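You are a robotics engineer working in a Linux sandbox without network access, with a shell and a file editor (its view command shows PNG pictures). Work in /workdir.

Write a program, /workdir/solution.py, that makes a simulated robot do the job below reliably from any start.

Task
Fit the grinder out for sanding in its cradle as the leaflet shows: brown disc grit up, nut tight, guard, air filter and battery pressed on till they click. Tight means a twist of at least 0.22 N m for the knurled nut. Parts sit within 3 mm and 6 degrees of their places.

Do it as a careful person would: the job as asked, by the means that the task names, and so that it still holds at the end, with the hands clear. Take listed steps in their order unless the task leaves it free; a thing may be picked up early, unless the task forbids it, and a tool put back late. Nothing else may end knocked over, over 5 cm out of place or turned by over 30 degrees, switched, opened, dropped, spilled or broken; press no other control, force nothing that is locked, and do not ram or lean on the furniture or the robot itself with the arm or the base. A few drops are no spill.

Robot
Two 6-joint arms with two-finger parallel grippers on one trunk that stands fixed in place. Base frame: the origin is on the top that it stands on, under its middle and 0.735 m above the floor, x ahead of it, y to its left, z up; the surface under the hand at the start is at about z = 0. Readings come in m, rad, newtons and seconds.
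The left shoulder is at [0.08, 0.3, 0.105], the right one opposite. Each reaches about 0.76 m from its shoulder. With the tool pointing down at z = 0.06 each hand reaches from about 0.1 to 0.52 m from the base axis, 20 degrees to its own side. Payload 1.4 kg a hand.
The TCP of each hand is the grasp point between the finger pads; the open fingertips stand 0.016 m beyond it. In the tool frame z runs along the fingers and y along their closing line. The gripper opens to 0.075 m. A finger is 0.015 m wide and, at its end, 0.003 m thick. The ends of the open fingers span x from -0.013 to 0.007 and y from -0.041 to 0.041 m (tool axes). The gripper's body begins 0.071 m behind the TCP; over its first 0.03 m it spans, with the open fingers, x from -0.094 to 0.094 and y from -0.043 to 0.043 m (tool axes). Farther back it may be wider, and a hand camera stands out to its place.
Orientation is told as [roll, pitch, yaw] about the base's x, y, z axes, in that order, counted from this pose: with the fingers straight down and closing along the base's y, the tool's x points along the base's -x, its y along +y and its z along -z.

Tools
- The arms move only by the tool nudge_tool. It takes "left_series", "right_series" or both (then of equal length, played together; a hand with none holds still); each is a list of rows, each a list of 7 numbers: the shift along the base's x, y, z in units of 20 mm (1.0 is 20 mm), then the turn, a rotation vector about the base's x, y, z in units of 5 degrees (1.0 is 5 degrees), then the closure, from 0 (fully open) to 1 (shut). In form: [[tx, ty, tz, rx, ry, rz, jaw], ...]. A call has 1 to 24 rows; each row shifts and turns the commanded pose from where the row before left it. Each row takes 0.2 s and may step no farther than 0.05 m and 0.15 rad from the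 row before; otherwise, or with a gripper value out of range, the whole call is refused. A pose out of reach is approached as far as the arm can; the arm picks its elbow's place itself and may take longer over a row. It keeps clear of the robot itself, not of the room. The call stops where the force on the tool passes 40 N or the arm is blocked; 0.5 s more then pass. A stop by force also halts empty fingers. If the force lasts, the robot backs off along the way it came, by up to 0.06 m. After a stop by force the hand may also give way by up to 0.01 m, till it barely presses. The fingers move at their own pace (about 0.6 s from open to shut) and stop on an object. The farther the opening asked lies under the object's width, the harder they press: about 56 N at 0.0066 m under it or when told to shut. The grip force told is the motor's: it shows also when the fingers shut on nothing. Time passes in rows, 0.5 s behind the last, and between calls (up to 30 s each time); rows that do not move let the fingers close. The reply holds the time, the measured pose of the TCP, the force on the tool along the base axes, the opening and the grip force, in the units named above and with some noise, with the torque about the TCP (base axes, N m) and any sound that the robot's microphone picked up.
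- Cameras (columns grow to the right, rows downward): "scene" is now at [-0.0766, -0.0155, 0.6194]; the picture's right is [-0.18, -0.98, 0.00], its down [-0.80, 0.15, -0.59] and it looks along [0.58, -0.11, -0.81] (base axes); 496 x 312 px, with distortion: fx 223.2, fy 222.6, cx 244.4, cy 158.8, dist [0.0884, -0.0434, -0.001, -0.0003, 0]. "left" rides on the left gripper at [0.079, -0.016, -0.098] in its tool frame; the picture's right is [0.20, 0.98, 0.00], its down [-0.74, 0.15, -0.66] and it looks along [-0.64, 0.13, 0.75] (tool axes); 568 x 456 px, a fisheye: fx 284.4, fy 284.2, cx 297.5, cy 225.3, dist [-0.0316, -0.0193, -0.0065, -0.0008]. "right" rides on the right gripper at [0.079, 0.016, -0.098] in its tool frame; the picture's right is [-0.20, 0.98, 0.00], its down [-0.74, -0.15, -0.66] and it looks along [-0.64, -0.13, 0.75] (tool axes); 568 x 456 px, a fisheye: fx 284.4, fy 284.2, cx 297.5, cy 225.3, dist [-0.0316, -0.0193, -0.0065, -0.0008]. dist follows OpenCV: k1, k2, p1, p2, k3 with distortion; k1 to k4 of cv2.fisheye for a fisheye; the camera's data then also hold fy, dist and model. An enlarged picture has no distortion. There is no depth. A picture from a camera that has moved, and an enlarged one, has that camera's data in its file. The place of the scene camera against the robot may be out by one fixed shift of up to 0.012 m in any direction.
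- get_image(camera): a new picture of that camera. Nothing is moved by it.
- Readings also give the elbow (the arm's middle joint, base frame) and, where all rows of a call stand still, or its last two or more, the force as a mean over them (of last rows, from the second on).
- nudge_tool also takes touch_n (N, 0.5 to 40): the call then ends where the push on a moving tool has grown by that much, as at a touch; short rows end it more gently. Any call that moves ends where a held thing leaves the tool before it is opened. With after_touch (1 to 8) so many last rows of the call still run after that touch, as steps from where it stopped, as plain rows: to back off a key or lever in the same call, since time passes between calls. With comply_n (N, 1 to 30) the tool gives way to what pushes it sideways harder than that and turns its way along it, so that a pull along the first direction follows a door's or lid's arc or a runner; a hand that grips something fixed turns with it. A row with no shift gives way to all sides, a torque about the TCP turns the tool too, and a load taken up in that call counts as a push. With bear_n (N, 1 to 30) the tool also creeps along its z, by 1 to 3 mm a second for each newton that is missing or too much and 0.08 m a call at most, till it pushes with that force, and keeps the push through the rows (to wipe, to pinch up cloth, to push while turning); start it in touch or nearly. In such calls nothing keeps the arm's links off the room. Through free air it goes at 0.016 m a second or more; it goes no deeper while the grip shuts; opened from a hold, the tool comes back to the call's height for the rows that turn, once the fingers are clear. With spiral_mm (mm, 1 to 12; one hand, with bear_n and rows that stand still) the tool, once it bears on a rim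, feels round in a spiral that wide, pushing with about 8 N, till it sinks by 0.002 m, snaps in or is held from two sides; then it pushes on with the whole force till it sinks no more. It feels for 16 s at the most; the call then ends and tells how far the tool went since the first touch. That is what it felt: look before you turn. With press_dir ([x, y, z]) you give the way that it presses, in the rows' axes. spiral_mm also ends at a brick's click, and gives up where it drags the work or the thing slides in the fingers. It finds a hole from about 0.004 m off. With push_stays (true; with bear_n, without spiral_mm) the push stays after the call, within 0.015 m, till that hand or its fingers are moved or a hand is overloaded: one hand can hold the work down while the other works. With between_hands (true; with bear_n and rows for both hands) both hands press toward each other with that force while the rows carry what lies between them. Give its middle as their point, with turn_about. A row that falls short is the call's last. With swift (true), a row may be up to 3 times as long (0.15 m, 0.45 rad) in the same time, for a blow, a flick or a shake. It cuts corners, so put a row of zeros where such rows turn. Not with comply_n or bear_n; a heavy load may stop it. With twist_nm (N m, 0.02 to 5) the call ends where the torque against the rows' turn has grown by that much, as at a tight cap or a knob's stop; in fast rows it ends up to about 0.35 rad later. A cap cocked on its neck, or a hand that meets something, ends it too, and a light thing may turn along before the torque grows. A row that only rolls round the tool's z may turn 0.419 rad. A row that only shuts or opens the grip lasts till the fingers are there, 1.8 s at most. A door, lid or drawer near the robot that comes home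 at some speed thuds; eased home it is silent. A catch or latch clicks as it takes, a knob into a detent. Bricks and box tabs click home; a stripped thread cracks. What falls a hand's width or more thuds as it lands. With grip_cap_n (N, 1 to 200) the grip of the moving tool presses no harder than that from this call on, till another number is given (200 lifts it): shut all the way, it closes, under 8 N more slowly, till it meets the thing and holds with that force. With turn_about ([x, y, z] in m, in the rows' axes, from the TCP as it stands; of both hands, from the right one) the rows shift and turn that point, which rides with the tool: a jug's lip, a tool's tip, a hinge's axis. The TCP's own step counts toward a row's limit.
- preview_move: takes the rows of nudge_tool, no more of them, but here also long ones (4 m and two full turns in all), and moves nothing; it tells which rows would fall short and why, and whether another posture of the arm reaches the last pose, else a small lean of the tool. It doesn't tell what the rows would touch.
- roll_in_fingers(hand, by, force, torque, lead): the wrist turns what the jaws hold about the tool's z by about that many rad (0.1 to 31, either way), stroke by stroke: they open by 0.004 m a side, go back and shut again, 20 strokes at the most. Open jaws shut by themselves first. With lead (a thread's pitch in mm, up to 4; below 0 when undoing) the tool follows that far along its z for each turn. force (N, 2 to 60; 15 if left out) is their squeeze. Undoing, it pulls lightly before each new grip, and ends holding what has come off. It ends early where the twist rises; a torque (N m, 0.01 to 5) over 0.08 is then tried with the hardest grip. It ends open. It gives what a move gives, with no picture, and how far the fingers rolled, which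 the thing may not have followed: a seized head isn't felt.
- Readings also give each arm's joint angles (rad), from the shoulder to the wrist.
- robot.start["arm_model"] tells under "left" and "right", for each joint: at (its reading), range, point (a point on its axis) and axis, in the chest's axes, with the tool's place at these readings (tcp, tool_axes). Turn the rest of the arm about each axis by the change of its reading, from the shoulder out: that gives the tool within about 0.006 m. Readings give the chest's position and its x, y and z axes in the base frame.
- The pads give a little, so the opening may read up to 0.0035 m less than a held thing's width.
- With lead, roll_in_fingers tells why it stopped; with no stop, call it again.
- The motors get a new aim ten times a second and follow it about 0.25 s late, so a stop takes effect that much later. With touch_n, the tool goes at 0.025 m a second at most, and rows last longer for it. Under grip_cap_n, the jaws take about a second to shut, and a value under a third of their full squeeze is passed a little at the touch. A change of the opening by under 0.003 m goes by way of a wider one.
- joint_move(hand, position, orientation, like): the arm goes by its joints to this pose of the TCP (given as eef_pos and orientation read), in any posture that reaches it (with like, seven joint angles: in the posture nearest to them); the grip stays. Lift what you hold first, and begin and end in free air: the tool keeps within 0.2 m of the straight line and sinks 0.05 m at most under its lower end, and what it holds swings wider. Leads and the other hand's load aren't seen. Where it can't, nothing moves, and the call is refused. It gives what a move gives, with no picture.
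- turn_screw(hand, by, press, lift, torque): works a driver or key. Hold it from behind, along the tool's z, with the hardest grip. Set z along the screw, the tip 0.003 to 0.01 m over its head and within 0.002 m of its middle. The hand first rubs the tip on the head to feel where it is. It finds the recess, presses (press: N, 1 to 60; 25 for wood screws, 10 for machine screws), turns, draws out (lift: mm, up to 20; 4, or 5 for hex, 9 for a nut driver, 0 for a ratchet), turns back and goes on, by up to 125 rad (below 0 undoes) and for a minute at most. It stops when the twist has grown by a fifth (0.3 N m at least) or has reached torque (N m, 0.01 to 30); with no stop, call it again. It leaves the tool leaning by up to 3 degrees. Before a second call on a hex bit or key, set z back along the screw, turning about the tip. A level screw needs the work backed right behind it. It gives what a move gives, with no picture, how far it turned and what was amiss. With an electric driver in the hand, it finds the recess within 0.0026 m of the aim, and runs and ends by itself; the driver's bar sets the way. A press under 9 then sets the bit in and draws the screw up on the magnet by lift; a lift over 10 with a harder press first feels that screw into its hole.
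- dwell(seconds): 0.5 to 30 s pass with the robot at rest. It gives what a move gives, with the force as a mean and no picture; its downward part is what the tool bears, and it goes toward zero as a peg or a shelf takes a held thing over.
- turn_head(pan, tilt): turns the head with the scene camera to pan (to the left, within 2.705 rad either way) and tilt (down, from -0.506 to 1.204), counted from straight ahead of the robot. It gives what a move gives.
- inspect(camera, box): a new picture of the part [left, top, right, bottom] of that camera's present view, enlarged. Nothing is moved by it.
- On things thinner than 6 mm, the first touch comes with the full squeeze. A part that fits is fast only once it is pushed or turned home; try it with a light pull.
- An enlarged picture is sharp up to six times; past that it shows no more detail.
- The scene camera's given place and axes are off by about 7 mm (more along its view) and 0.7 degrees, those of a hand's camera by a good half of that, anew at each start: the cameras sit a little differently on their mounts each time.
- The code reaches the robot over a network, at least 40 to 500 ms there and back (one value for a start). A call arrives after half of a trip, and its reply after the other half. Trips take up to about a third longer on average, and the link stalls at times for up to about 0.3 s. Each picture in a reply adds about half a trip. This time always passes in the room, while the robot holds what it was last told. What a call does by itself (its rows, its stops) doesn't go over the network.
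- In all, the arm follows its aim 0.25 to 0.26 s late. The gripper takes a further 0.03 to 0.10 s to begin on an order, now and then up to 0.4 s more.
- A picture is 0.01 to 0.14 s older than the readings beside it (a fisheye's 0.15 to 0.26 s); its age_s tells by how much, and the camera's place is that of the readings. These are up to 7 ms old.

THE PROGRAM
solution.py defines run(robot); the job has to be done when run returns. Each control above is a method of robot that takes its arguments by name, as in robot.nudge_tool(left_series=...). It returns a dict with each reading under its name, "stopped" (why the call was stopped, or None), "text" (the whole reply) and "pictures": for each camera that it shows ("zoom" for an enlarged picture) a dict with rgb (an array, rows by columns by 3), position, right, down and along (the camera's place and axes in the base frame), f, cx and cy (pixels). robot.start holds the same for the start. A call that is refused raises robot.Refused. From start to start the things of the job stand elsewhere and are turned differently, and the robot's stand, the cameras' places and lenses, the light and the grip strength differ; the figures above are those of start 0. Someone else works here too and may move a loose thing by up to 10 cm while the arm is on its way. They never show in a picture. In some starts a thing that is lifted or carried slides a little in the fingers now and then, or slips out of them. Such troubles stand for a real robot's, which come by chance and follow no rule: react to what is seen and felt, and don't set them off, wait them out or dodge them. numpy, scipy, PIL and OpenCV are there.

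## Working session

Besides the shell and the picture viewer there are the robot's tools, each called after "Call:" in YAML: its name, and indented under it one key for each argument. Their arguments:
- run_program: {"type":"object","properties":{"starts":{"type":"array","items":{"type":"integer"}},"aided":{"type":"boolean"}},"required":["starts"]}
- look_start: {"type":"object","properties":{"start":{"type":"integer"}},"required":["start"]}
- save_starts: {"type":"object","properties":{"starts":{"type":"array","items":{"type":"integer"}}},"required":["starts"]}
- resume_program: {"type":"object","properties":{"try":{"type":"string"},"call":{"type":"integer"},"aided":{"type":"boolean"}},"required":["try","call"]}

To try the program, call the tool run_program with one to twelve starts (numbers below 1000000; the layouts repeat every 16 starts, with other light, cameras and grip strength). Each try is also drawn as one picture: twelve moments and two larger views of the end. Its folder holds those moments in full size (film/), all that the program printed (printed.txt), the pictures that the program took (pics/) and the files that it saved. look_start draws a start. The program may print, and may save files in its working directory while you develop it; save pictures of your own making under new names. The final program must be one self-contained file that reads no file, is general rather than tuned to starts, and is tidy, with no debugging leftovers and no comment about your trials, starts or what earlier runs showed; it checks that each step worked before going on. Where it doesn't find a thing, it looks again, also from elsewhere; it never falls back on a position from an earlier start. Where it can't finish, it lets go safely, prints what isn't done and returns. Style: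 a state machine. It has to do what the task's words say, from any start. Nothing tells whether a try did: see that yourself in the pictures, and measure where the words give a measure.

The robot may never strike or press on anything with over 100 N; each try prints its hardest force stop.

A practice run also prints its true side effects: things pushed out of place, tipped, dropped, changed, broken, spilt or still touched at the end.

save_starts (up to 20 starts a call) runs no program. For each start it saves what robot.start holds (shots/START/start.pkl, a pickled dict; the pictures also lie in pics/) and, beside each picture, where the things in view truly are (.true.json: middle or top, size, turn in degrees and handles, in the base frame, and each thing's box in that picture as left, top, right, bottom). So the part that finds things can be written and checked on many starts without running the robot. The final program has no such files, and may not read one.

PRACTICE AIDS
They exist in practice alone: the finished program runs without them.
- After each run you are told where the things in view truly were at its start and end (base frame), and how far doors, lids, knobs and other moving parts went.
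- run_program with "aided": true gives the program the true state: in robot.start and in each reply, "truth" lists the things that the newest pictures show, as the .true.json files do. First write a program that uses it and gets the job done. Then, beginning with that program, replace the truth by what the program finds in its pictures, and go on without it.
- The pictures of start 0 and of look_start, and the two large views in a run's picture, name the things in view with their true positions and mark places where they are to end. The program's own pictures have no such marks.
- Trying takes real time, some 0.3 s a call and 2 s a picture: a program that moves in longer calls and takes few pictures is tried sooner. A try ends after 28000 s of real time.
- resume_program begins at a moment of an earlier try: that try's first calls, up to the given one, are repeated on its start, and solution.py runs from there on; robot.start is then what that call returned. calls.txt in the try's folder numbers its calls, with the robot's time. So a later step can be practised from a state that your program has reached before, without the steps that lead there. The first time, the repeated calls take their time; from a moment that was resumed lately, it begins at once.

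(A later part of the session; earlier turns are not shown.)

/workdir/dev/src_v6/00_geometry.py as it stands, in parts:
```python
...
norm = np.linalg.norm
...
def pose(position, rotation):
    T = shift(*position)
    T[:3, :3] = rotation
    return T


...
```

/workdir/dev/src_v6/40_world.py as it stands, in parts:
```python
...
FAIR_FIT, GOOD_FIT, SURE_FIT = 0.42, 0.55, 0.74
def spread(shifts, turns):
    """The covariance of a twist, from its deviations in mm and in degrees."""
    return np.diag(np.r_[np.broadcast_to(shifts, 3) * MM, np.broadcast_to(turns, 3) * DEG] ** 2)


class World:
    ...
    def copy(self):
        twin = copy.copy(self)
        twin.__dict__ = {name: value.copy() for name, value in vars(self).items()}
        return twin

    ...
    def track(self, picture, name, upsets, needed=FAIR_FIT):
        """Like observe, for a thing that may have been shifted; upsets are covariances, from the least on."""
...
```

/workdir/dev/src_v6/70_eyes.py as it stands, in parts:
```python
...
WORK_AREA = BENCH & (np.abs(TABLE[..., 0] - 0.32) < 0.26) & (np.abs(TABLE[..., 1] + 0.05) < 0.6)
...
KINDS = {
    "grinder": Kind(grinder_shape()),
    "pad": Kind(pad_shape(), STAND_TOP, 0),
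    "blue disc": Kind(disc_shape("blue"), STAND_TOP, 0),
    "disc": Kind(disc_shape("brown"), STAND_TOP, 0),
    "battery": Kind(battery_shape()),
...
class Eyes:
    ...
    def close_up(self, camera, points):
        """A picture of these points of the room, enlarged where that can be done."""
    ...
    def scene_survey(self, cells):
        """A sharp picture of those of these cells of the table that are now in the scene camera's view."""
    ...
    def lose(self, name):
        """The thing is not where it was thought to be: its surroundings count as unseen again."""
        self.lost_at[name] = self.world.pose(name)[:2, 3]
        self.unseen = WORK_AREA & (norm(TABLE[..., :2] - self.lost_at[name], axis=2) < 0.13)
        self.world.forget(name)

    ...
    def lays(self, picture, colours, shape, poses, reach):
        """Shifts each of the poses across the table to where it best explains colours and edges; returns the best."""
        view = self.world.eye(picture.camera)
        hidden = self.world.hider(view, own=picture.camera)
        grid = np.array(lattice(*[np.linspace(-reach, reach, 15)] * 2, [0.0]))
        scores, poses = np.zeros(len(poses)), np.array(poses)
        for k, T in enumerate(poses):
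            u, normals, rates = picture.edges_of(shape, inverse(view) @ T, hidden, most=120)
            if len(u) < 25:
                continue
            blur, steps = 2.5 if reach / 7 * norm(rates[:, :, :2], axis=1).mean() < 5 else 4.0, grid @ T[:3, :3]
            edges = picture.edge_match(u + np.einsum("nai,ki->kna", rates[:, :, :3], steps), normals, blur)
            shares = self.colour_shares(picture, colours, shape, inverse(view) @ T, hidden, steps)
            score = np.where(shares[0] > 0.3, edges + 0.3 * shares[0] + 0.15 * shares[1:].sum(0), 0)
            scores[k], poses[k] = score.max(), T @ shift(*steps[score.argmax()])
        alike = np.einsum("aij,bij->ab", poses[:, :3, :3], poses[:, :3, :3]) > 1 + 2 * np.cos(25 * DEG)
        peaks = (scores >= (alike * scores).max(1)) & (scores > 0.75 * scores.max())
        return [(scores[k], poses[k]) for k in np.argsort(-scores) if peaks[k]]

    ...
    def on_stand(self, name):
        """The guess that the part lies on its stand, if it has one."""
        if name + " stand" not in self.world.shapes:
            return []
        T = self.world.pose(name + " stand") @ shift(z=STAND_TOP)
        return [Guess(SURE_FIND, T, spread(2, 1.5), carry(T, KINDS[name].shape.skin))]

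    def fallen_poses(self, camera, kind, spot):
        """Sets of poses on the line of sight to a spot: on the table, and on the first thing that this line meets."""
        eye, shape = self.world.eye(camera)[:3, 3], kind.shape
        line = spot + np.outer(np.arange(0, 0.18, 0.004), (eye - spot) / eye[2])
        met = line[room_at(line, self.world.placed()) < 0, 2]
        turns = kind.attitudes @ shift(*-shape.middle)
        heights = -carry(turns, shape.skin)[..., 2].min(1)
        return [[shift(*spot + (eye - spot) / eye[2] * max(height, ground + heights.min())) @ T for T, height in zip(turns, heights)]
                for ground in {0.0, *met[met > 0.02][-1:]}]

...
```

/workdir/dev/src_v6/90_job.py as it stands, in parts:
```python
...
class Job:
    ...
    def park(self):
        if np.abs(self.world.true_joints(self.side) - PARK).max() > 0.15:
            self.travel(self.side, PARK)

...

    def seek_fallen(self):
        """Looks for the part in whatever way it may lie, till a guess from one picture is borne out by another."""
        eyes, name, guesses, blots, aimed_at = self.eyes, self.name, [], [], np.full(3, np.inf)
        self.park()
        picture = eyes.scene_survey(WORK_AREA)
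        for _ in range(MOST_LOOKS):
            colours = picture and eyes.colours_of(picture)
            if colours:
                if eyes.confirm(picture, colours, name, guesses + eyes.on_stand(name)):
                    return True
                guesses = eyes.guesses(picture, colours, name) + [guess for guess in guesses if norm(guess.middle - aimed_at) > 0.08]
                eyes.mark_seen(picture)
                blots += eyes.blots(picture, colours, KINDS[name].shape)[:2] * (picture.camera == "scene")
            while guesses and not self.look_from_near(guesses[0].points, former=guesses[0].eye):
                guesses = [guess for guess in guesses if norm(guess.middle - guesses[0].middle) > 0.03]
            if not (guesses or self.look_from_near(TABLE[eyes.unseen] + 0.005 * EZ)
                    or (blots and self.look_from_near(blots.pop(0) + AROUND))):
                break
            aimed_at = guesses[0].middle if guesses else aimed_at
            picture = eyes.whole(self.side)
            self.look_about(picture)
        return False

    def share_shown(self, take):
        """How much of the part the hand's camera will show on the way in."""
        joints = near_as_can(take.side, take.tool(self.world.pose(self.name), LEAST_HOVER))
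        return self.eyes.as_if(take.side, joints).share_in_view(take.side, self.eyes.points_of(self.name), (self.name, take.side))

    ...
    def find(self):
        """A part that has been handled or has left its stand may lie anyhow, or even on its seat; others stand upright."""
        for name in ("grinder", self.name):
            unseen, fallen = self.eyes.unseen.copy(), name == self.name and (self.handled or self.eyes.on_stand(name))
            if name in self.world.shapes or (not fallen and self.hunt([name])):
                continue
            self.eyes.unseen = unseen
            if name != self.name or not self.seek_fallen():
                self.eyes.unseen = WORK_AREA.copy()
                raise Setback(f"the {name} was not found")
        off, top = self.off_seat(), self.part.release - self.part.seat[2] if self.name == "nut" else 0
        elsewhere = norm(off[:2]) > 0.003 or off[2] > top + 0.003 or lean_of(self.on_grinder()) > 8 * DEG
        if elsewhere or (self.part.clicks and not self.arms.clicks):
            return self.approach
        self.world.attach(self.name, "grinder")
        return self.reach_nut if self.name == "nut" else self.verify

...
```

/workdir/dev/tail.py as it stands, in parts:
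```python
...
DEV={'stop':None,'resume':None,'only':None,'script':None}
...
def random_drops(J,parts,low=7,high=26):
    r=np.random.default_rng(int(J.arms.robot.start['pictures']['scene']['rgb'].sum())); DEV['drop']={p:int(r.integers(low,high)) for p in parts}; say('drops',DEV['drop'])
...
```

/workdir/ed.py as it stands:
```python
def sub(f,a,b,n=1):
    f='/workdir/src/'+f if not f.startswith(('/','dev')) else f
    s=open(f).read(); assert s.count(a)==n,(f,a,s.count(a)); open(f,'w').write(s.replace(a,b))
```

View /tmp/a.png

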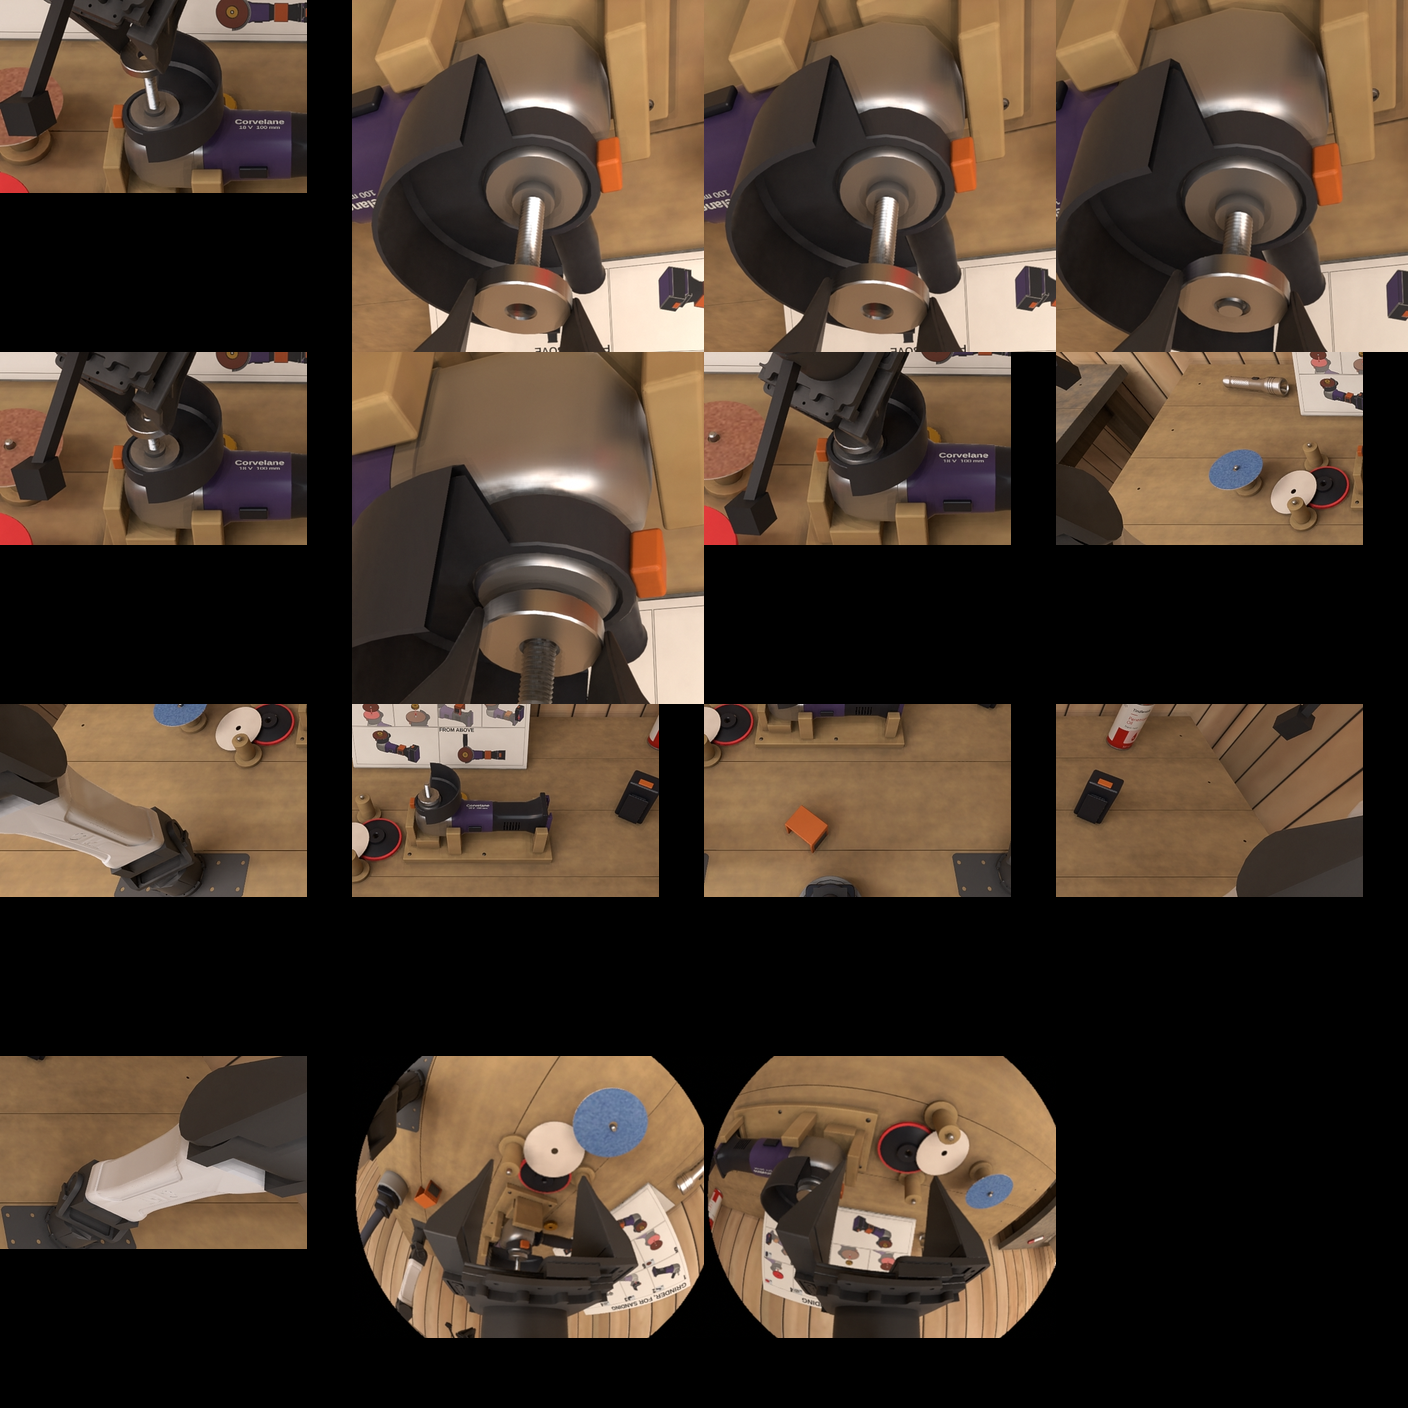

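```bash
cd /workdir && cat > /tmp/e.py <<'EOF'
from ed import sub
sub('90_job.py','''    def seek_fallen(self):
        """Looks for the part in whatever way it may lie, till a guess from one picture is borne out by another."""
        eyes, name, guesses, blots, aimed_at = self.eyes, self.name, [], [], np.full(3, np.inf)
        self.park()
        picture = eyes.scene_survey(WORK_AREA)
''','''    def seek_fallen(self, name):
        """Looks for a thing in whatever way it may lie, till a guess from one picture is borne out by another.
        What it has knocked off a stand is sought first, since that may lie on top of it."""
        eyes, guesses, blots, aimed_at = self.eyes, [], [], np.full(3, np.inf)
        self.park()
        picture, unseen = eyes.scene_survey(WORK_AREA), eyes.unseen.copy()
        for thing in KINDS:
            if picture and eyes.has_left_stand(picture, thing):
                eyes.lose(thing)
                self.seek_fallen(thing)
                eyes.unseen = unseen
                return self.seek_fallen(name)
''')
sub('90_job.py','not self.seek_fallen():','not self.seek_fallen(name):')
sub('70_eyes.py','''    def fallen_poses(''','''    def has_left_stand(self, picture, name):
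        """Whether the picture shows a bare stand where the thing is thought to lie."""
        if name not in self.world.shapes or not any(norm((guess.pose - self.world.pose(name))[:3, 3]) < 0.01 for guess in self.on_stand(name)):
            return False
        fit = self.world.copy().track(picture, name, [spread(3, 3)])
        return fit.count > 30 and fit.quality < FAIR_FIT

    def fallen_poses(''')
EOF
PYTHONPATH=. python3 /tmp/e.py; grep -n "seek_fallen" dev/*.py | head; sed -n 1,60p dev/tail.py | cut -c1-220
```

```text
dev/solution_v6.py:2251:    def seek_fallen(self):
dev/solution_v6.py:2477:            if name != self.name or not self.seek_fallen():
TN={'guard':'black guard','flange':'steel flange','nut':'knurled nut','pad':'red backing pad','disc':'brown sanding disc','blue disc':'blue sanding disc','filter':'orange air filter','battery':'battery pack','grinder':'c
DEV={'stop':None,'resume':None,'only':None,'script':None}
_J=[None,None]; _T0=time.time()
_LOG=open('dev.txt','w')
def say(*a): print(f"[{_J[1].n:3d} {time.time()-_T0:4.0f}s]",*a,flush=True,file=_LOG)
def _overlay(W,pic,name,q):
    if not hasattr(pic,'im'): pic.im=pic.rgb.copy(); pic.n=_J[1].n; pic.k=0
    T=W.relative(name,pic.camera+' camera')[0]
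    u=pic.edges_of(W.shape(name),T,W.hider(W.eye(pic.camera),(name,),pic.camera))[0]
    for p in u: cv2.circle(pic.im,tuple(int(round(v*16)) for v in p),10,(0,255,0) if q>=FAIR_FIT else (255,0,255),-1,cv2.LINE_AA,4)
    pic.k+=1; cv2.putText(pic.im,f"{pic.n} {name} {q:.2f}",(3,13*pic.k),0,0.45,(255,255,0),1)
    os.makedirs('ov',exist_ok=True); cv2.imwrite(f"ov/{pic.n:03d}.jpg",pic.im[...,::-1])
def _wrap_fit(m):
    f0=getattr(World,m)
    def f(W,pic,name,*a,**k):
        if W is not _J[0].world: return f0(W,pic,name,*a,**k)
        c=pic.camera+' camera'; before=W.relative(name,c)[0]; fit=f0(W,pic,name,*a,**k); d=to_twist(inverse(before)@W.relative(name,c)[0])
        say(f"    {m} {pic.camera} {name} q{fit.quality:.2f} n{fit.count} d",d[:3]*1000,d[3:]/DEG); _overlay(W,pic,name,fit.quality)
        return fit
    setattr(World,m,f)
for _m in('observe','track'): _wrap_fit(_m)
def status():
    J,R=_J; o=''
    if J.to_do and J.name in J.world.shapes and 'grinder' in J.world.shapes:
        T,H=J.world.relative(J.name,'grinder'); sd=np.sqrt(np.diag(H@J.world.covariance@H.T))
        if norm(J.off_seat()[:2])<0.03: o+=f" off {J.off_seat()*1000} sd {sd[:3]*1000} lean {lean_of(T)/DEG:.1f} yaw {yaw_of(T)/DEG:.1f}"
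    if J.to_do:
        t=R.truth.get(TN[J.name])
        if t: o+=f" TRUE {np.array(t['centre'])*1000} z{t['foot_top_z'][0]*1000:.0f} tilt {t['tilt']} yaw {t['yaw']}"
    return o+f" gap {J.world.gap[J.side]*1000:.1f} F {np.array(J.arms.reply[J.side+'_force'])}"
def _wrap(cls,m,show):
    f0=getattr(cls,m)
    def f(s,*a,**k):
        r=f0(s,*a,**k); show(s,a,k,r); return r
    f.__name__=m
    setattr(cls,m,f)
_wrap(Job,'look_at_seat',lambda s,a,k,r: say('  seat',status()))
_wrap(Job,'verify',lambda s,a,k,r: say('  verified'))
def _played(s,a,k,r):
    txt=[l for l in s.reply['text'].split('\n') if not l.startswith(('left_','right_','clock','chest','head','left joints','right joints','stops so far'))]
    if r or txt: say('  PLAY',r,txt)
_wrap(Arms,'play',_played)
def checkpoint(state):
    J,R=_J; W=J.world; os.makedirs('cp',exist_ok=True)
    takes={s:dict(vars(t),grip=vars(t.grip)) for s,t in J.takes.items()}
    d=dict(state=state,world={k:v for k,v in vars(W).items() if k!='shapes'},shapes=list(W.shapes),gr=(W.shapes['grinder'].samples,W.shapes['grinder'].solids) if 'grinder' in W.shapes else None,leaf=W.shapes['leaflet'].h
      arms={k:v for k,v in vars(J.arms).items() if k not in('robot','world','reply')},unseen=J.eyes.unseen,lens={c:dict(rgb=np.zeros_like(p.rgb),f=p.focal[0],fy=p.focal[1],cx=p.centre[0],cy=p.centre[1],model=p.model,dist
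      job={k:v for k,v in vars(J).items() if k not in('world','arms','eyes','planner','chooser','takes','tried')},takes=takes,n=R.n,truth=R.truth)
    import gzip; pickle.dump(d,gzip.open(f'cp/{R.n:03d}.gz','wb'))
def restore(blob):
    import gzip,base64
    J,R=_J; d=pickle.loads(gzip.decompress(base64.b64decode(blob))); W=J.world; W.__dict__.update(d['world'])
    W.shapes={n:KINDS[n].shape if n in KINDS else cradle_shape() if n=='cradle' else leaflet_shape(d['leaf']) if n=='leaflet' else stand_shape() for n in d['shapes'] if 'lump' not in n}
    if d.get('gr'): g=Shape(); g.samples,g.solids=d['gr']; g.patches=KINDS['grinder'].shape.patches; W.shapes['grinder']=g.finish()
    J.arms.__dict__.update(d['arms']); J.eyes.unseen=d['unseen']; J.eyes.lens={c:Picture(c,p) for c,p in d['lens'].items()}
    J.__dict__.update(d['job']); R.n=d['n']; R.truth=d['truth']
    J.takes={s:Take(**dict(t,grip=Grip(**t['grip']))) for s,t in d.get('takes',{J.side:d.get('take')}).items() if t}
    return d['state']
def run(robot):
    R=Logged(robot); 
```

```bash
cd /workdir && cat > /tmp/e.py <<'EOF'
from ed import sub
sub('90_job.py','''another.
        What it has knocked off a stand is sought first, since that may lie on top of it."""''','''another."""''')
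sub('90_job.py','''        picture, unseen = eyes.scene_survey(WORK_AREA), eyes.unseen.copy()
        for thing in KINDS:
            if picture and eyes.has_left_stand(picture, thing):
                eyes.lose(thing)
                self.seek_fallen(thing)
                eyes.unseen = unseen
                return self.seek_fallen(name)
''','''        picture = eyes.scene_survey(WORK_AREA)
''')
sub('90_job.py','''    def share_shown(''','''    def check_stands(self):
        """A falling part may knock a disc off its stand, and that may come to lie on top of it."""
        self.park()
        for name in filter(self.eyes.has_left_stand, KINDS):
            self.eyes.lose(name)
            self.seek_fallen(name)

    def share_shown(''')
sub('90_job.py','''                continue
            self.eyes.unseen = unseen
''','''                continue
            self.check_stands()
            self.eyes.unseen = unseen
''')
sub('70_eyes.py','''    def has_left_stand(self, picture, name):
        """Whether the picture shows a bare stand where the thing is thought to lie."""
        if name not in self.world.shapes or not any(norm((guess.pose - self.world.pose(name))[:3, 3]) < 0.01 for guess in self.on_stand(name)):
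            return False
        fit = self.world.copy().track(picture, name, [spread(3, 3)])
        return fit.count > 30 and fit.quality < FAIR_FIT
''','''    def has_left_stand(self, name):
        """Whether a thing that is thought to lie on its stand is seen not to."""
        for guess in self.on_stand(name):
            if name in self.world.shapes and norm((guess.pose - self.world.pose(name))[:3, 3]) < 0.01:
                fit = self.world.track(self.close_up("scene", guess.points), name, [spread(1, 2)], GOOD_FIT)
                return fit.count > 30 and fit.quality < GOOD_FIT
        return False
''')
EOF
PYTHONPATH=. python3 /tmp/e.py; ./go.py -c "DEV['skip']=1; DEV['setbacks']=9; DEV['cap']=2400; DEV['only']=['guard','flange','pad','disc']; DEV['script']=lambda J,s:(random_drops(J,['pad'],6,13),s)[1]" && python3 -c "import solution"
```

```text
(no output)
```

Call:
run_program:
  starts: [195,160,37,205,206,208,209,210,212,214,218,219]
  aided: true

```text
start 195: the program ran to its end; ended at 770 s after 302 calls; force stops 0; side effects: none; picture: runs/050_start195/film.png
truly, at the start (base frame, m): steel flange middle [0.451, 0.125, 0.004], turned -169.0 degrees; red backing pad middle [0.28, 0.24, 0.069], turned -90.0 degrees; brown sanding disc middle [0.42, 0.24, 0.061], turned -90.0 degrees; black guard middle [0.168, -0.156, 0.027], turned 80.0 degrees; knurled nut middle [0.463, 0.047, 0.007], turned 98.0 degrees; orange air filter middle [0.128, 0.039, 0.022], turned 142.0 degrees; battery pack middle [0.427, -0.332, 0.05], turned -32.0 degrees; blue sanding disc middle [0.36, 0.37, 0.061], turned -90.0 degrees; cordless grinder middle [0.411, -0.006, 0.096], turned -90.0 degrees; torch middle [0.67, 0.44, 0.022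], turned -102.0 degrees; lid middle [0.67, -0.47, 0.153], turned -80.0 degrees; leaflet middle [0.666, 0.095, 0.133], turned -91.0 degrees; penetrating oil can middle [0.67, -0.47, 0.081], turned -80.0 degrees
truly, at the end (base frame, m): red backing pad middle [0.36, 0.09, 0.143], turned 69.0 degrees; brown sanding disc middle [0.359, 0.091, 0.153], turned -135.0 degrees; black guard middle [0.36, 0.079, 0.132], turned -90.0 degrees; knurled nut middle [0.463, 0.047, 0.007], turned 98.0 degrees; orange air filter middle [0.128, 0.039, 0.022], turned 142.0 degrees; battery pack middle [0.427, -0.332, 0.05], turned -32.0 degrees; blue sanding disc middle [0.362, 0.371, 0.061], turned -103.0 degrees; lid middle [0.67, -0.47, 0.153], turned -80.0 degrees; penetrating oil can middle [0.67, -0.47, 0.081], turned -80.0 degrees
Setback: the steel flange is no longer where it was.
Setback: the steel flange is no longer where it was.
Setback: the steel flange has less room than it seemed.
Setback: the arm was stopped on its way.
The grinder is fitted out for sanding.

start 160: the program ran to its end; ended at 650 s after 290 calls; force stops 0; side effects: none; picture: runs/050_start160/film.png
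truly, at the start (base frame, m): steel flange middle [0.204, 0.011, 0.004], turned 80.0 degrees; red backing pad middle [0.28, 0.14, 0.069], turned -90.0 degrees; brown sanding disc middle [0.42, 0.14, 0.061], turned -90.0 degrees; black guard middle [0.282, -0.467, 0.027], turned 73.0 degrees; knurled nut middle [0.416, 0.071, 0.007], turned -121.0 degrees; orange air filter middle [0.123, -0.175, 0.022], turned 45.0 degrees; battery pack middle [0.272, -0.17, 0.05], turned -176.0 degrees; blue sanding disc middle [0.36, 0.27, 0.061], turned -90.0 degrees; cordless grinder middle [0.411, -0.106, 0.096], turned -90.0 degrees; torch middle [0.67, 0.34, 0.022], turned -102.0 degrees; leaflet middle [0.66, -0.058, 0.133], turned -89.0 degrees; lid middle [0.67, -0.57, 0.153], turned -80.0 degrees; penetrating oil can middle [0.67, -0.57, 0.081], turned -80.0 degrees
truly, at the end (base frame, m): red backing pad middle [0.361, -0.012, 0.143], turned 57.0 degrees; brown sanding disc middle [0.361, -0.012, 0.153], turned -72.0 degrees; black guard middle [0.361, -0.023, 0.132], turned -90.0 degrees; knurled nut middle [0.416, 0.071, 0.007], turned -121.0 degrees; orange air filter middle [0.123, -0.175, 0.022], turned 45.0 degrees; battery pack middle [0.272, -0.17, 0.05], turned -176.0 degrees; blue sanding disc middle [0.36, 0.27, 0.061], turned -90.0 degrees; lid middle [0.67, -0.57, 0.153], turned -80.0 degrees
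Setback: the backing pad is not in the hand.
Setback: the arm was stopped on its way.
Setback: the hand does not get to its place.
Setback: the hand does not get to its place.
Setback: the hand does not get to its place.
Setback: the brown disc does not go on.
The grinder is fitted out for sanding.

start 37: the program ran to its end; ended at 973 s after 393 calls; force stops 0; side effects: none; picture: runs/050_start37/film.png
truly, at the start (base frame, m): steel flange middle [0.274, 0.01, 0.004], turned -48.0 degrees; red backing pad middle [0.28, 0.24, 0.069], turned -90.0 degrees; brown sanding disc middle [0.42, 0.24, 0.061], turned -90.0 degrees; black guard middle [0.418, -0.328, 0.027], turned 77.0 degrees; knurled nut middle [0.196, -0.077, 0.007], turned 147.0 degrees; orange air filter middle [0.22, 0.15, 0.022], turned 92.0 degrees; battery pack middle [0.409, -0.198, 0.05], turned 64.0 degrees; blue sanding disc middle [0.36, 0.37, 0.061], turned -90.0 degrees; cordless grinder middle [0.411, -0.006, 0.096], turned -90.0 degrees; torch middle [0.67, 0.44, 0.022], turned -102.0 degrees; lid middle [0.67, -0.47, 0.153], turned -80.0 degrees; penetrating oil can middle [0.67, -0.47, 0.081], turned -80.0 degrees; leaflet middle [0.631, -0.026, 0.133], turned -91.0 degrees
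truly, at the end (base frame, m): steel flange middle [0.36, 0.09, 0.13], turned -7.0 degrees; red backing pad middle [0.229, 0.163, 0.009], turned 81.0 degrees; brown sanding disc middle [0.36, 0.091, 0.135], turned -136.0 degrees; black guard middle [0.36, 0.079, 0.132], turned -90.0 degrees; knurled nut middle [0.196, -0.077, 0.007], turned 147.0 degrees; orange air filter middle [0.163, 0.108, 0.022], turned 110.0 degrees; battery pack middle [0.355, -0.208, 0.05], turned 61.0 degrees; blue sanding disc middle [0.36, 0.37, 0.061], turned -90.0 degrees; lid middle [0.67, -0.47, 0.153], turned -80.0 degrees
Setback: the guard is no longer where it was.
Setback: the guard was not found.
Setback: the guard was not found.
Setback: the hand was stopped.
Setback: the arm was stopped on its way.
Setback: the backing pad cannot be gripped where it lies.
Setback: the backing pad has less room than it seemed.
Setback: the backing pad has less room than it seemed.
Setback: the backing pad cannot be gripped where it lies.
Setback: the backing pad has less room than it seemed.
Setback: the backing pad cannot be gripped where it lies.
Setback: the backing pad has less room than it seemed.
Setback: the backing pad cannot be gripped where it lies.
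Setback: the backing pad has less room than it seemed.
Setback: the brown disc does not sit in its place.
Setback: the brown disc does not sit in its place.
Setback: the brown disc does not sit in its place.
Setback: the brown disc does not sit in its place.
Setback: the brown disc does not sit in its place.
Setback: the brown disc does not sit in its place.
Setback: the brown disc does not sit in its place.
Setback: the brown disc does not sit in its place.
Setback: the brown disc does not sit in its place.
Setback: the brown disc does not sit in its place.
The grinder is fitted out for sanding.

start 205: the program ran to its end; ended at 433 s after 197 calls; force stops 0; side effects: none; picture: runs/050_start205/film.png
truly, at the start (base frame, m): steel flange middle [0.173, 0.08, 0.004], turned -133.0 degrees; red backing pad middle [0.28, 0.24, 0.069], turned -90.0 degrees; brown sanding disc middle [0.42, 0.24, 0.061], turned -90.0 degrees; black guard middle [0.134, -0.172, 0.027], turned -97.0 degrees; knurled nut middle [0.356, -0.3, 0.007], turned 121.0 degrees; orange air filter middle [0.457, -0.182, 0.022], turned 104.0 degrees; battery pack middle [0.234, -0.042, 0.05], turned 46.0 degrees; blue sanding disc middle [0.36, 0.37, 0.061], turned -90.0 degrees; cordless grinder middle [0.411, -0.006, 0.096], turned -90.0 degrees; torch middle [0.67, 0.44, 0.022], turned -102.0 degrees; lid middle [0.67, -0.47, 0.153], turned -80.0 degrees; penetrating oil can middle [0.67, -0.47, 0.081], turned -80.0 degrees; leaflet middle [0.646, 0.069, 0.133], turned -85.0 degrees
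truly, at the end (base frame, m): red backing pad middle [0.361, 0.09, 0.143], turned -76.0 degrees; brown sanding disc middle [0.359, 0.091, 0.153], turned -133.0 degrees; black guard middle [0.36, 0.079, 0.132], turned -90.0 degrees; knurled nut middle [0.356, -0.3, 0.007], turned 121.0 degrees; orange air filter middle [0.457, -0.182, 0.022], turned 104.0 degrees; battery pack middle [0.234, -0.042, 0.05], turned 46.0 degrees; blue sanding disc middle [0.36, 0.37, 0.061], turned -90.0 degrees; lid middle [0.67, -0.47, 0.153], turned -80.0 degrees
Setback: the backing pad is not in the hand.
The grinder is fitted out for sanding.

start 206: the program ran to its end; ended at 565 s after 220 calls; force stops 0; side effects: none; picture: runs/050_start206/film.png
truly, at the start (base frame, m): steel flange middle [0.327, 0.106, 0.004], turned 154.0 degrees; red backing pad middle [0.28, 0.04, 0.069], turned -90.0 degrees; brown sanding disc middle [0.42, 0.04, 0.061], turned -90.0 degrees; black guard middle [0.12, -0.499, 0.027], turned -108.0 degrees; knurled nut middle [0.308, -0.49, 0.007], turned -45.0 degrees; orange air filter middle [0.172, -0.166, 0.022], turned -70.0 degrees; battery pack middle [0.491, -0.495, 0.05], turned 96.0 degrees; blue sanding disc middle [0.36, 0.17, 0.061], turned -90.0 degrees; torch middle [0.67, 0.24, 0.022], turned -102.0 degrees
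truly, at the end (base frame, m): steel flange middle [0.361, -0.11, 0.13], turned 157.0 degrees; red backing pad middle [0.359, -0.11, 0.143], turned -138.0 degrees; brown sanding disc middle [0.359, -0.11, 0.153], turned -26.0 degrees; black guard middle [0.36, -0.121, 0.132], turned -90.0 degrees; knurled nut middle [0.308, -0.49, 0.007], turned -45.0 degrees; orange air filter middle [0.172, -0.166, 0.022], turned -70.0 degrees; battery pack middle [0.491, -0.495, 0.05], turned 96.0 degrees; cordless grinder middle [0.411, -0.206, 0.096], turned -90.0 degrees; blue sanding disc middle [0.36, 0.17, 0.061], turned -90.0 degrees; lid middle [0.67, -0.67, 0.153], turned -80.0 degrees
Setback: the steel flange is no longer where it was.
Setback: the backing pad is not in the hand.
The grinder is fitted out for sanding.

start 208: the program ran to its end; ended at 388 s after 194 calls; force stops 0; side effects: none; picture: runs/050_start208/film.png
truly, at the start (base frame, m): steel flange middle [0.204, 0.011, 0.004], turned 80.0 degrees; red backing pad middle [0.28, 0.14, 0.069], turned -90.0 degrees; brown sanding disc middle [0.42, 0.14, 0.061], turned -90.0 degrees; black guard middle [0.282, -0.467, 0.027], turned 73.0 degrees; knurled nut middle [0.416, 0.071, 0.007], turned -121.0 degrees; orange air filter middle [0.123, -0.175, 0.022], turned 45.0 degrees; battery pack middle [0.272, -0.17, 0.05], turned -176.0 degrees; blue sanding disc middle [0.36, 0.27, 0.061], turned -90.0 degrees; cordless grinder middle [0.411, -0.106, 0.096], turned -90.0 degrees; torch middle [0.67, 0.34, 0.022], turned -102.0 degrees; leaflet middle [0.66, -0.058, 0.133], turned -89.0 degrees; lid middle [0.67, -0.57, 0.153], turned -80.0 degrees; penetrating oil can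 middle [0.67, -0.57, 0.081], turned -80.0 degrees
truly, at the end (base frame, m): steel flange middle [0.36, -0.01, 0.13], turned 6.0 degrees; red backing pad middle [0.36, -0.01, 0.143], turned -72.0 degrees; brown sanding disc middle [0.36, -0.009, 0.153], turned -60.0 degrees; black guard middle [0.36, -0.021, 0.132], turned -90.0 degrees; knurled nut middle [0.416, 0.071, 0.007], turned -121.0 degrees; orange air filter middle [0.123, -0.175, 0.022], turned 45.0 degrees; battery pack middle [0.272, -0.17, 0.05], turned -176.0 degrees; blue sanding disc middle [0.36, 0.27, 0.061], turned -90.0 degrees; lid middle [0.67, -0.57, 0.153], turned -80.0 degrees
Setback: the backing pad is not in the hand.
The grinder is fitted out for sanding.

start 209: the program ran to its end; ended at 524 s after 211 calls; force stops 0; side effects: none; picture: runs/050_start209/film.png
truly, at the start (base frame, m): steel flange middle [0.276, 0.173, 0.004], turned 78.0 degrees; red backing pad middle [0.28, 0.24, 0.069], turned -90.0 degrees; brown sanding disc middle [0.42, 0.24, 0.061], turned -90.0 degrees; black guard middle [0.193, -0.317, 0.027], turned -173.0 degrees; knurled nut middle [0.316, -0.274, 0.007], turned 83.0 degrees; orange air filter middle [0.197, -0.071, 0.022], turned 14.0 degrees; battery pack middle [0.512, -0.333, 0.05], turned 126.0 degrees; blue sanding disc middle [0.36, 0.37, 0.061], turned -90.0 degrees; cordless grinder middle [0.411, -0.006, 0.096], turned -90.0 degrees; torch middle [0.67, 0.44, 0.022], turned -102.0 degrees; leaflet middle [0.631, 0.068, 0.133], turned -94.0 degrees; lid middle [0.67, -0.47, 0.153], turned -80.0 degrees; penetrating oil can middle [0.67, -0.47, 0.081], turned -80.0 degrees
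truly, at the end (base frame, m): red backing pad middle [0.36, 0.09, 0.143], turned -113.0 degrees; brown sanding disc middle [0.359, 0.091, 0.153], turned -135.0 degrees; black guard middle [0.36, 0.079, 0.132], turned -90.0 degrees; knurled nut middle [0.316, -0.274, 0.007], turned 83.0 degrees; orange air filter middle [0.197, -0.071, 0.022], turned 14.0 degrees; battery pack middle [0.512, -0.333, 0.05], turned 126.0 degrees; blue sanding disc middle [0.36, 0.37, 0.061], turned -90.0 degrees; lid middle [0.67, -0.47, 0.153], turned -80.0 degrees
Setback: the arm was stopped on its way.
The grinder is fitted out for sanding.

start 210: the program ran to its end; ended at 421 s after 209 calls; force stops 0; side effects: none; picture: runs/050_start210/film.png
truly, at the start (base frame, m): steel flange middle [0.266, -0.083, 0.004], turned -161.0 degrees; red backing pad middle [0.28, 0.24, 0.069], turned -90.0 degrees; brown sanding disc middle [0.42, 0.24, 0.061], turned -90.0 degrees; black guard middle [0.259, -0.251, 0.027], turned -76.0 degrees; knurled nut middle [0.465, 0.019, 0.007], turned 35.0 degrees; orange air filter middle [0.257, 0.081, 0.022], turned 110.0 degrees; battery pack middle [0.512, -0.233, 0.05], turned 68.0 degrees; blue sanding disc middle [0.36, 0.37, 0.061], turned -90.0 degrees; cordless grinder middle [0.411, -0.006, 0.096], turned -90.0 degrees; torch middle [0.67, 0.44, 0.022], turned -102.0 degrees; lid middle [0.67, -0.47, 0.153], turned -80.0 degrees; penetrating oil can middle [0.67, -0.47, 0.081], turned -80.0 degrees; leaflet middle [0.636, 0.059, 0.133], turned -85.0 degrees
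truly, at the end (base frame, m): red backing pad middle [0.359, 0.09, 0.143], turned -77.0 degrees; brown sanding disc middle [0.359, 0.091, 0.153], turned -134.0 degrees; black guard middle [0.36, 0.079, 0.132], turned -90.0 degrees; knurled nut middle [0.465, 0.019, 0.007], turned 35.0 degrees; orange air filter middle [0.257, 0.081, 0.022], turned 110.0 degrees; battery pack middle [0.512, -0.233, 0.05], turned 68.0 degrees; blue sanding disc middle [0.36, 0.37, 0.061], turned -90.0 degrees; lid middle [0.67, -0.47, 0.153], turned -80.0 degrees; penetrating oil can middle [0.67, -0.47, 0.081], turned -80.0 degrees
Setback: the steel flange is not in the hand.
Setback: the backing pad is not in the hand.
The grinder is fitted out for sanding.

start 212: the program ran to its end; ended at 522 s after 202 calls; force stops 0; side effects: none; picture: runs/050_start212/film.png
truly, at the start (base frame, m): steel flange middle [0.266, 0.071, 0.004], turned -172.0 degrees; red backing pad middle [0.28, 0.24, 0.069], turned -90.0 degrees; brown sanding disc middle [0.42, 0.24, 0.061], turned -90.0 degrees; black guard middle [0.118, -0.108, 0.027], turned 0.0 degrees; knurled nut middle [0.312, -0.285, 0.007], turned 119.0 degrees; orange air filter middle [0.536, -0.317, 0.022], turned -178.0 degrees; battery pack middle [0.418, -0.188, 0.05], turned -3.0 degrees; blue sanding disc middle [0.36, 0.37, 0.061], turned -90.0 degrees; cordless grinder middle [0.411, -0.006, 0.096], turned -90.0 degrees; torch middle [0.67, 0.44, 0.022], turned -102.0 degrees; lid middle [0.67, -0.47, 0.153], turned -80.0 degrees; penetrating oil can middle [0.67, -0.47, 0.081], turned -80.0 degrees; leaflet middle [0.625, 0.035, 0.133], turned -95.0 degrees
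truly, at the end (base frame, m): steel flange middle [0.36, 0.09, 0.13], turned 159.0 degrees; red backing pad middle [0.36, 0.091, 0.143], turned 146.0 degrees; brown sanding disc middle [0.36, 0.091, 0.153], turned -76.0 degrees; black guard middle [0.36, 0.079, 0.132], turned -90.0 degrees; knurled nut middle [0.312, -0.285, 0.007], turned 119.0 degrees; orange air filter middle [0.536, -0.317, 0.022], turned -178.0 degrees; battery pack middle [0.418, -0.188, 0.05], turned -3.0 degrees; blue sanding disc middle [0.36, 0.37, 0.061], turned -90.0 degrees; lid middle [0.67, -0.47, 0.153], turned -80.0 degrees; penetrating oil can middle [0.67, -0.47, 0.081], turned -80.0 degrees
Setback: the backing pad is not in the hand.
The grinder is fitted out for sanding.

start 214: the program ran to its end; ended at 708 s after 252 calls; force stops 0; side effects: none; picture: runs/050_start214/film.png
truly, at the start (base frame, m): steel flange middle [0.082, 0.124, 0.004], turned -48.0 degrees; red backing pad middle [0.28, 0.24, 0.069], turned -90.0 degrees; brown sanding disc middle [0.42, 0.24, 0.061], turned -90.0 degrees; black guard middle [0.346, -0.379, 0.027], turned -16.0 degrees; knurled nut middle [0.271, -0.128, 0.007], turned -115.0 degrees; orange air filter middle [0.212, 0.032, 0.022], turned -35.0 degrees; battery pack middle [0.472, -0.26, 0.05], turned -13.0 degrees; blue sanding disc middle [0.36, 0.37, 0.061], turned -90.0 degrees; cordless grinder middle [0.411, -0.006, 0.096], turned -90.0 degrees; torch middle [0.67, 0.44, 0.022], turned -102.0 degrees; lid middle [0.67, -0.47, 0.153], turned -80.0 degrees; penetrating oil can middle [0.67, -0.47, 0.081], turned -80.0 degrees; leaflet middle [0.639, 0.017, 0.133], turned -83.0 degrees
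truly, at the end (base frame, m): steel flange middle [0.36, 0.089, 0.13], turned -111.0 degrees; red backing pad middle [0.329, 0.166, 0.048], turned 159.0 degrees; brown sanding disc middle [0.42, 0.24, 0.061], turned -90.0 degrees; black guard middle [0.36, 0.079, 0.132], turned -91.0 degrees; knurled nut middle [0.271, -0.128, 0.007], turned -115.0 degrees; orange air filter middle [0.212, 0.032, 0.022], turned -35.0 degrees; battery pack middle [0.472, -0.26, 0.05], turned -13.0 degrees; cordless grinder middle [0.411, -0.006, 0.096], turned -90.0 degrees; blue sanding disc middle [0.36, 0.37, 0.061], turned -90.0 degrees; leaflet middle [0.639, 0.017, 0.133], turned -83.0 degrees
Setback: the backing pad is not in the hand.
Setback: the backing pad is no longer where it was.
Setback: the pad was not found.
Setback: the pad was not found.
Setback: the pad was not found.

start 218: the program ran to its end; ended at 766 s after 354 calls; force stops 0; side effects: none; picture: runs/050_start218/film.png
truly, at the start (base frame, m): steel flange middle [0.16, 0.165, 0.004], turned -163.0 degrees; red backing pad middle [0.28, 0.34, 0.069], turned -90.0 degrees; brown sanding disc middle [0.42, 0.34, 0.061], turned -90.0 degrees; black guard middle [0.084, -0.142, 0.027], turned -138.0 degrees; knurled nut middle [0.453, 0.198, 0.007], turned 120.0 degrees; orange air filter middle [0.262, -0.087, 0.022], turned -127.0 degrees; battery pack middle [0.43, -0.123, 0.05], turned 140.0 degrees; blue sanding disc middle [0.36, 0.47, 0.061], turned -90.0 degrees; cordless grinder middle [0.411, 0.094, 0.096], turned -90.0 degrees; lid middle [0.67, -0.37, 0.153], turned -80.0 degrees; penetrating oil can middle [0.67, -0.37, 0.081], turned -80.0 degrees; torch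 middle [0.67, 0.54, 0.022], turned -102.0 degrees; leaflet middle [0.643, 0.0, 0.133], turned -89.0 degrees
truly, at the end (base frame, m): red backing pad middle [0.36, 0.19, 0.143], turned -105.0 degrees; brown sanding disc middle [0.446, 0.353, 0.041], turned -78.0 degrees; black guard middle [0.36, 0.179, 0.132], turned -91.0 degrees; knurled nut middle [0.453, 0.198, 0.007], turned 120.0 degrees; orange air filter middle [0.262, -0.087, 0.022], turned -127.0 degrees; battery pack middle [0.43, -0.123, 0.05], turned 140.0 degrees; cordless grinder middle [0.411, 0.094, 0.096], turned -90.0 degrees; blue sanding disc middle [0.36, 0.47, 0.061], turned -90.0 degrees; leaflet middle [0.643, 0.0, 0.133], turned -89.0 degrees; lid middle [0.67, -0.37, 0.153], turned -80.0 degrees
Setback: the backing pad is not in the hand.
Setback: the backing pad is not in the hand.
Setback: the backing pad is not in the hand.
Setback: the backing pad is not in the hand.
Setback: the brown disc is no longer where it was.
Setback: the disc was not found.
Setback: the disc was not found.
Setback: the disc was not found.

start 219: the program ran to its end; ended at 651 s after 268 calls; force stops 0; side effects: none; picture: runs/050_start219/film.png
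truly, at the start (base frame, m): steel flange middle [0.296, -0.198, 0.004], turned 159.0 degrees; red backing pad middle [0.28, 0.29, 0.069], turned -90.0 degrees; brown sanding disc middle [0.42, 0.29, 0.061], turned -90.0 degrees; black guard middle [0.213, -0.313, 0.027], turned 72.0 degrees; knurled nut middle [0.21, 0.049, 0.007], turned -42.0 degrees; orange air filter middle [0.217, -0.164, 0.022], turned -76.0 degrees; battery pack middle [0.476, -0.143, 0.05], turned -49.0 degrees; blue sanding disc middle [0.36, 0.42, 0.061], turned -90.0 degrees; cordless grinder middle [0.411, 0.044, 0.096], turned -90.0 degrees; lid middle [0.67, -0.42, 0.153], turned -80.0 degrees; penetrating oil can middle [0.67, -0.42, 0.081], turned -80.0 degrees; torch middle [0.67, 0.49, 0.022], turned -102.0 degrees; leaflet middle [0.635, 0.014, 0.133], turned -92.0 degrees
truly, at the end (base frame, m): steel flange middle [0.36, 0.14, 0.13], turned 116.0 degrees; red backing pad middle [0.368, 0.25, 0.014], turned -143.0 degrees; brown sanding disc middle [0.33, 0.249, 0.018], turned -39.0 degrees; black guard middle [0.36, 0.129, 0.132], turned -89.0 degrees; knurled nut middle [0.21, 0.049, 0.007], turned -42.0 degrees; orange air filter middle [0.217, -0.164, 0.022], turned -76.0 degrees; battery pack middle [0.476, -0.143, 0.05], turned -49.0 degrees; blue sanding disc middle [0.36, 0.42, 0.061], turned -90.0 degrees; cordless grinder middle [0.411, 0.044, 0.096], turned -90.0 degrees; leaflet middle [0.635, 0.014, 0.133], turned -92.0 degrees; torch middle [0.67, 0.49, 0.022], turned -102.0 degrees; lid middle [0.67, -0.42, 0.153], turned -80.0 degrees; penetrating oil can middle [0.67, -0.42, 0.081], turned -80.0 degrees
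Setback: the backing pad is not in the hand.
Setback: the backing pad has less room than it seemed.
Setback: the fingers missed the backing pad.
Setback: the backing pad has less room than it seemed.
Setback: the fingers missed the backing pad.
Setback: the pad was not found.
Setback: the pad was not found.
Setback: the pad was not found.
```

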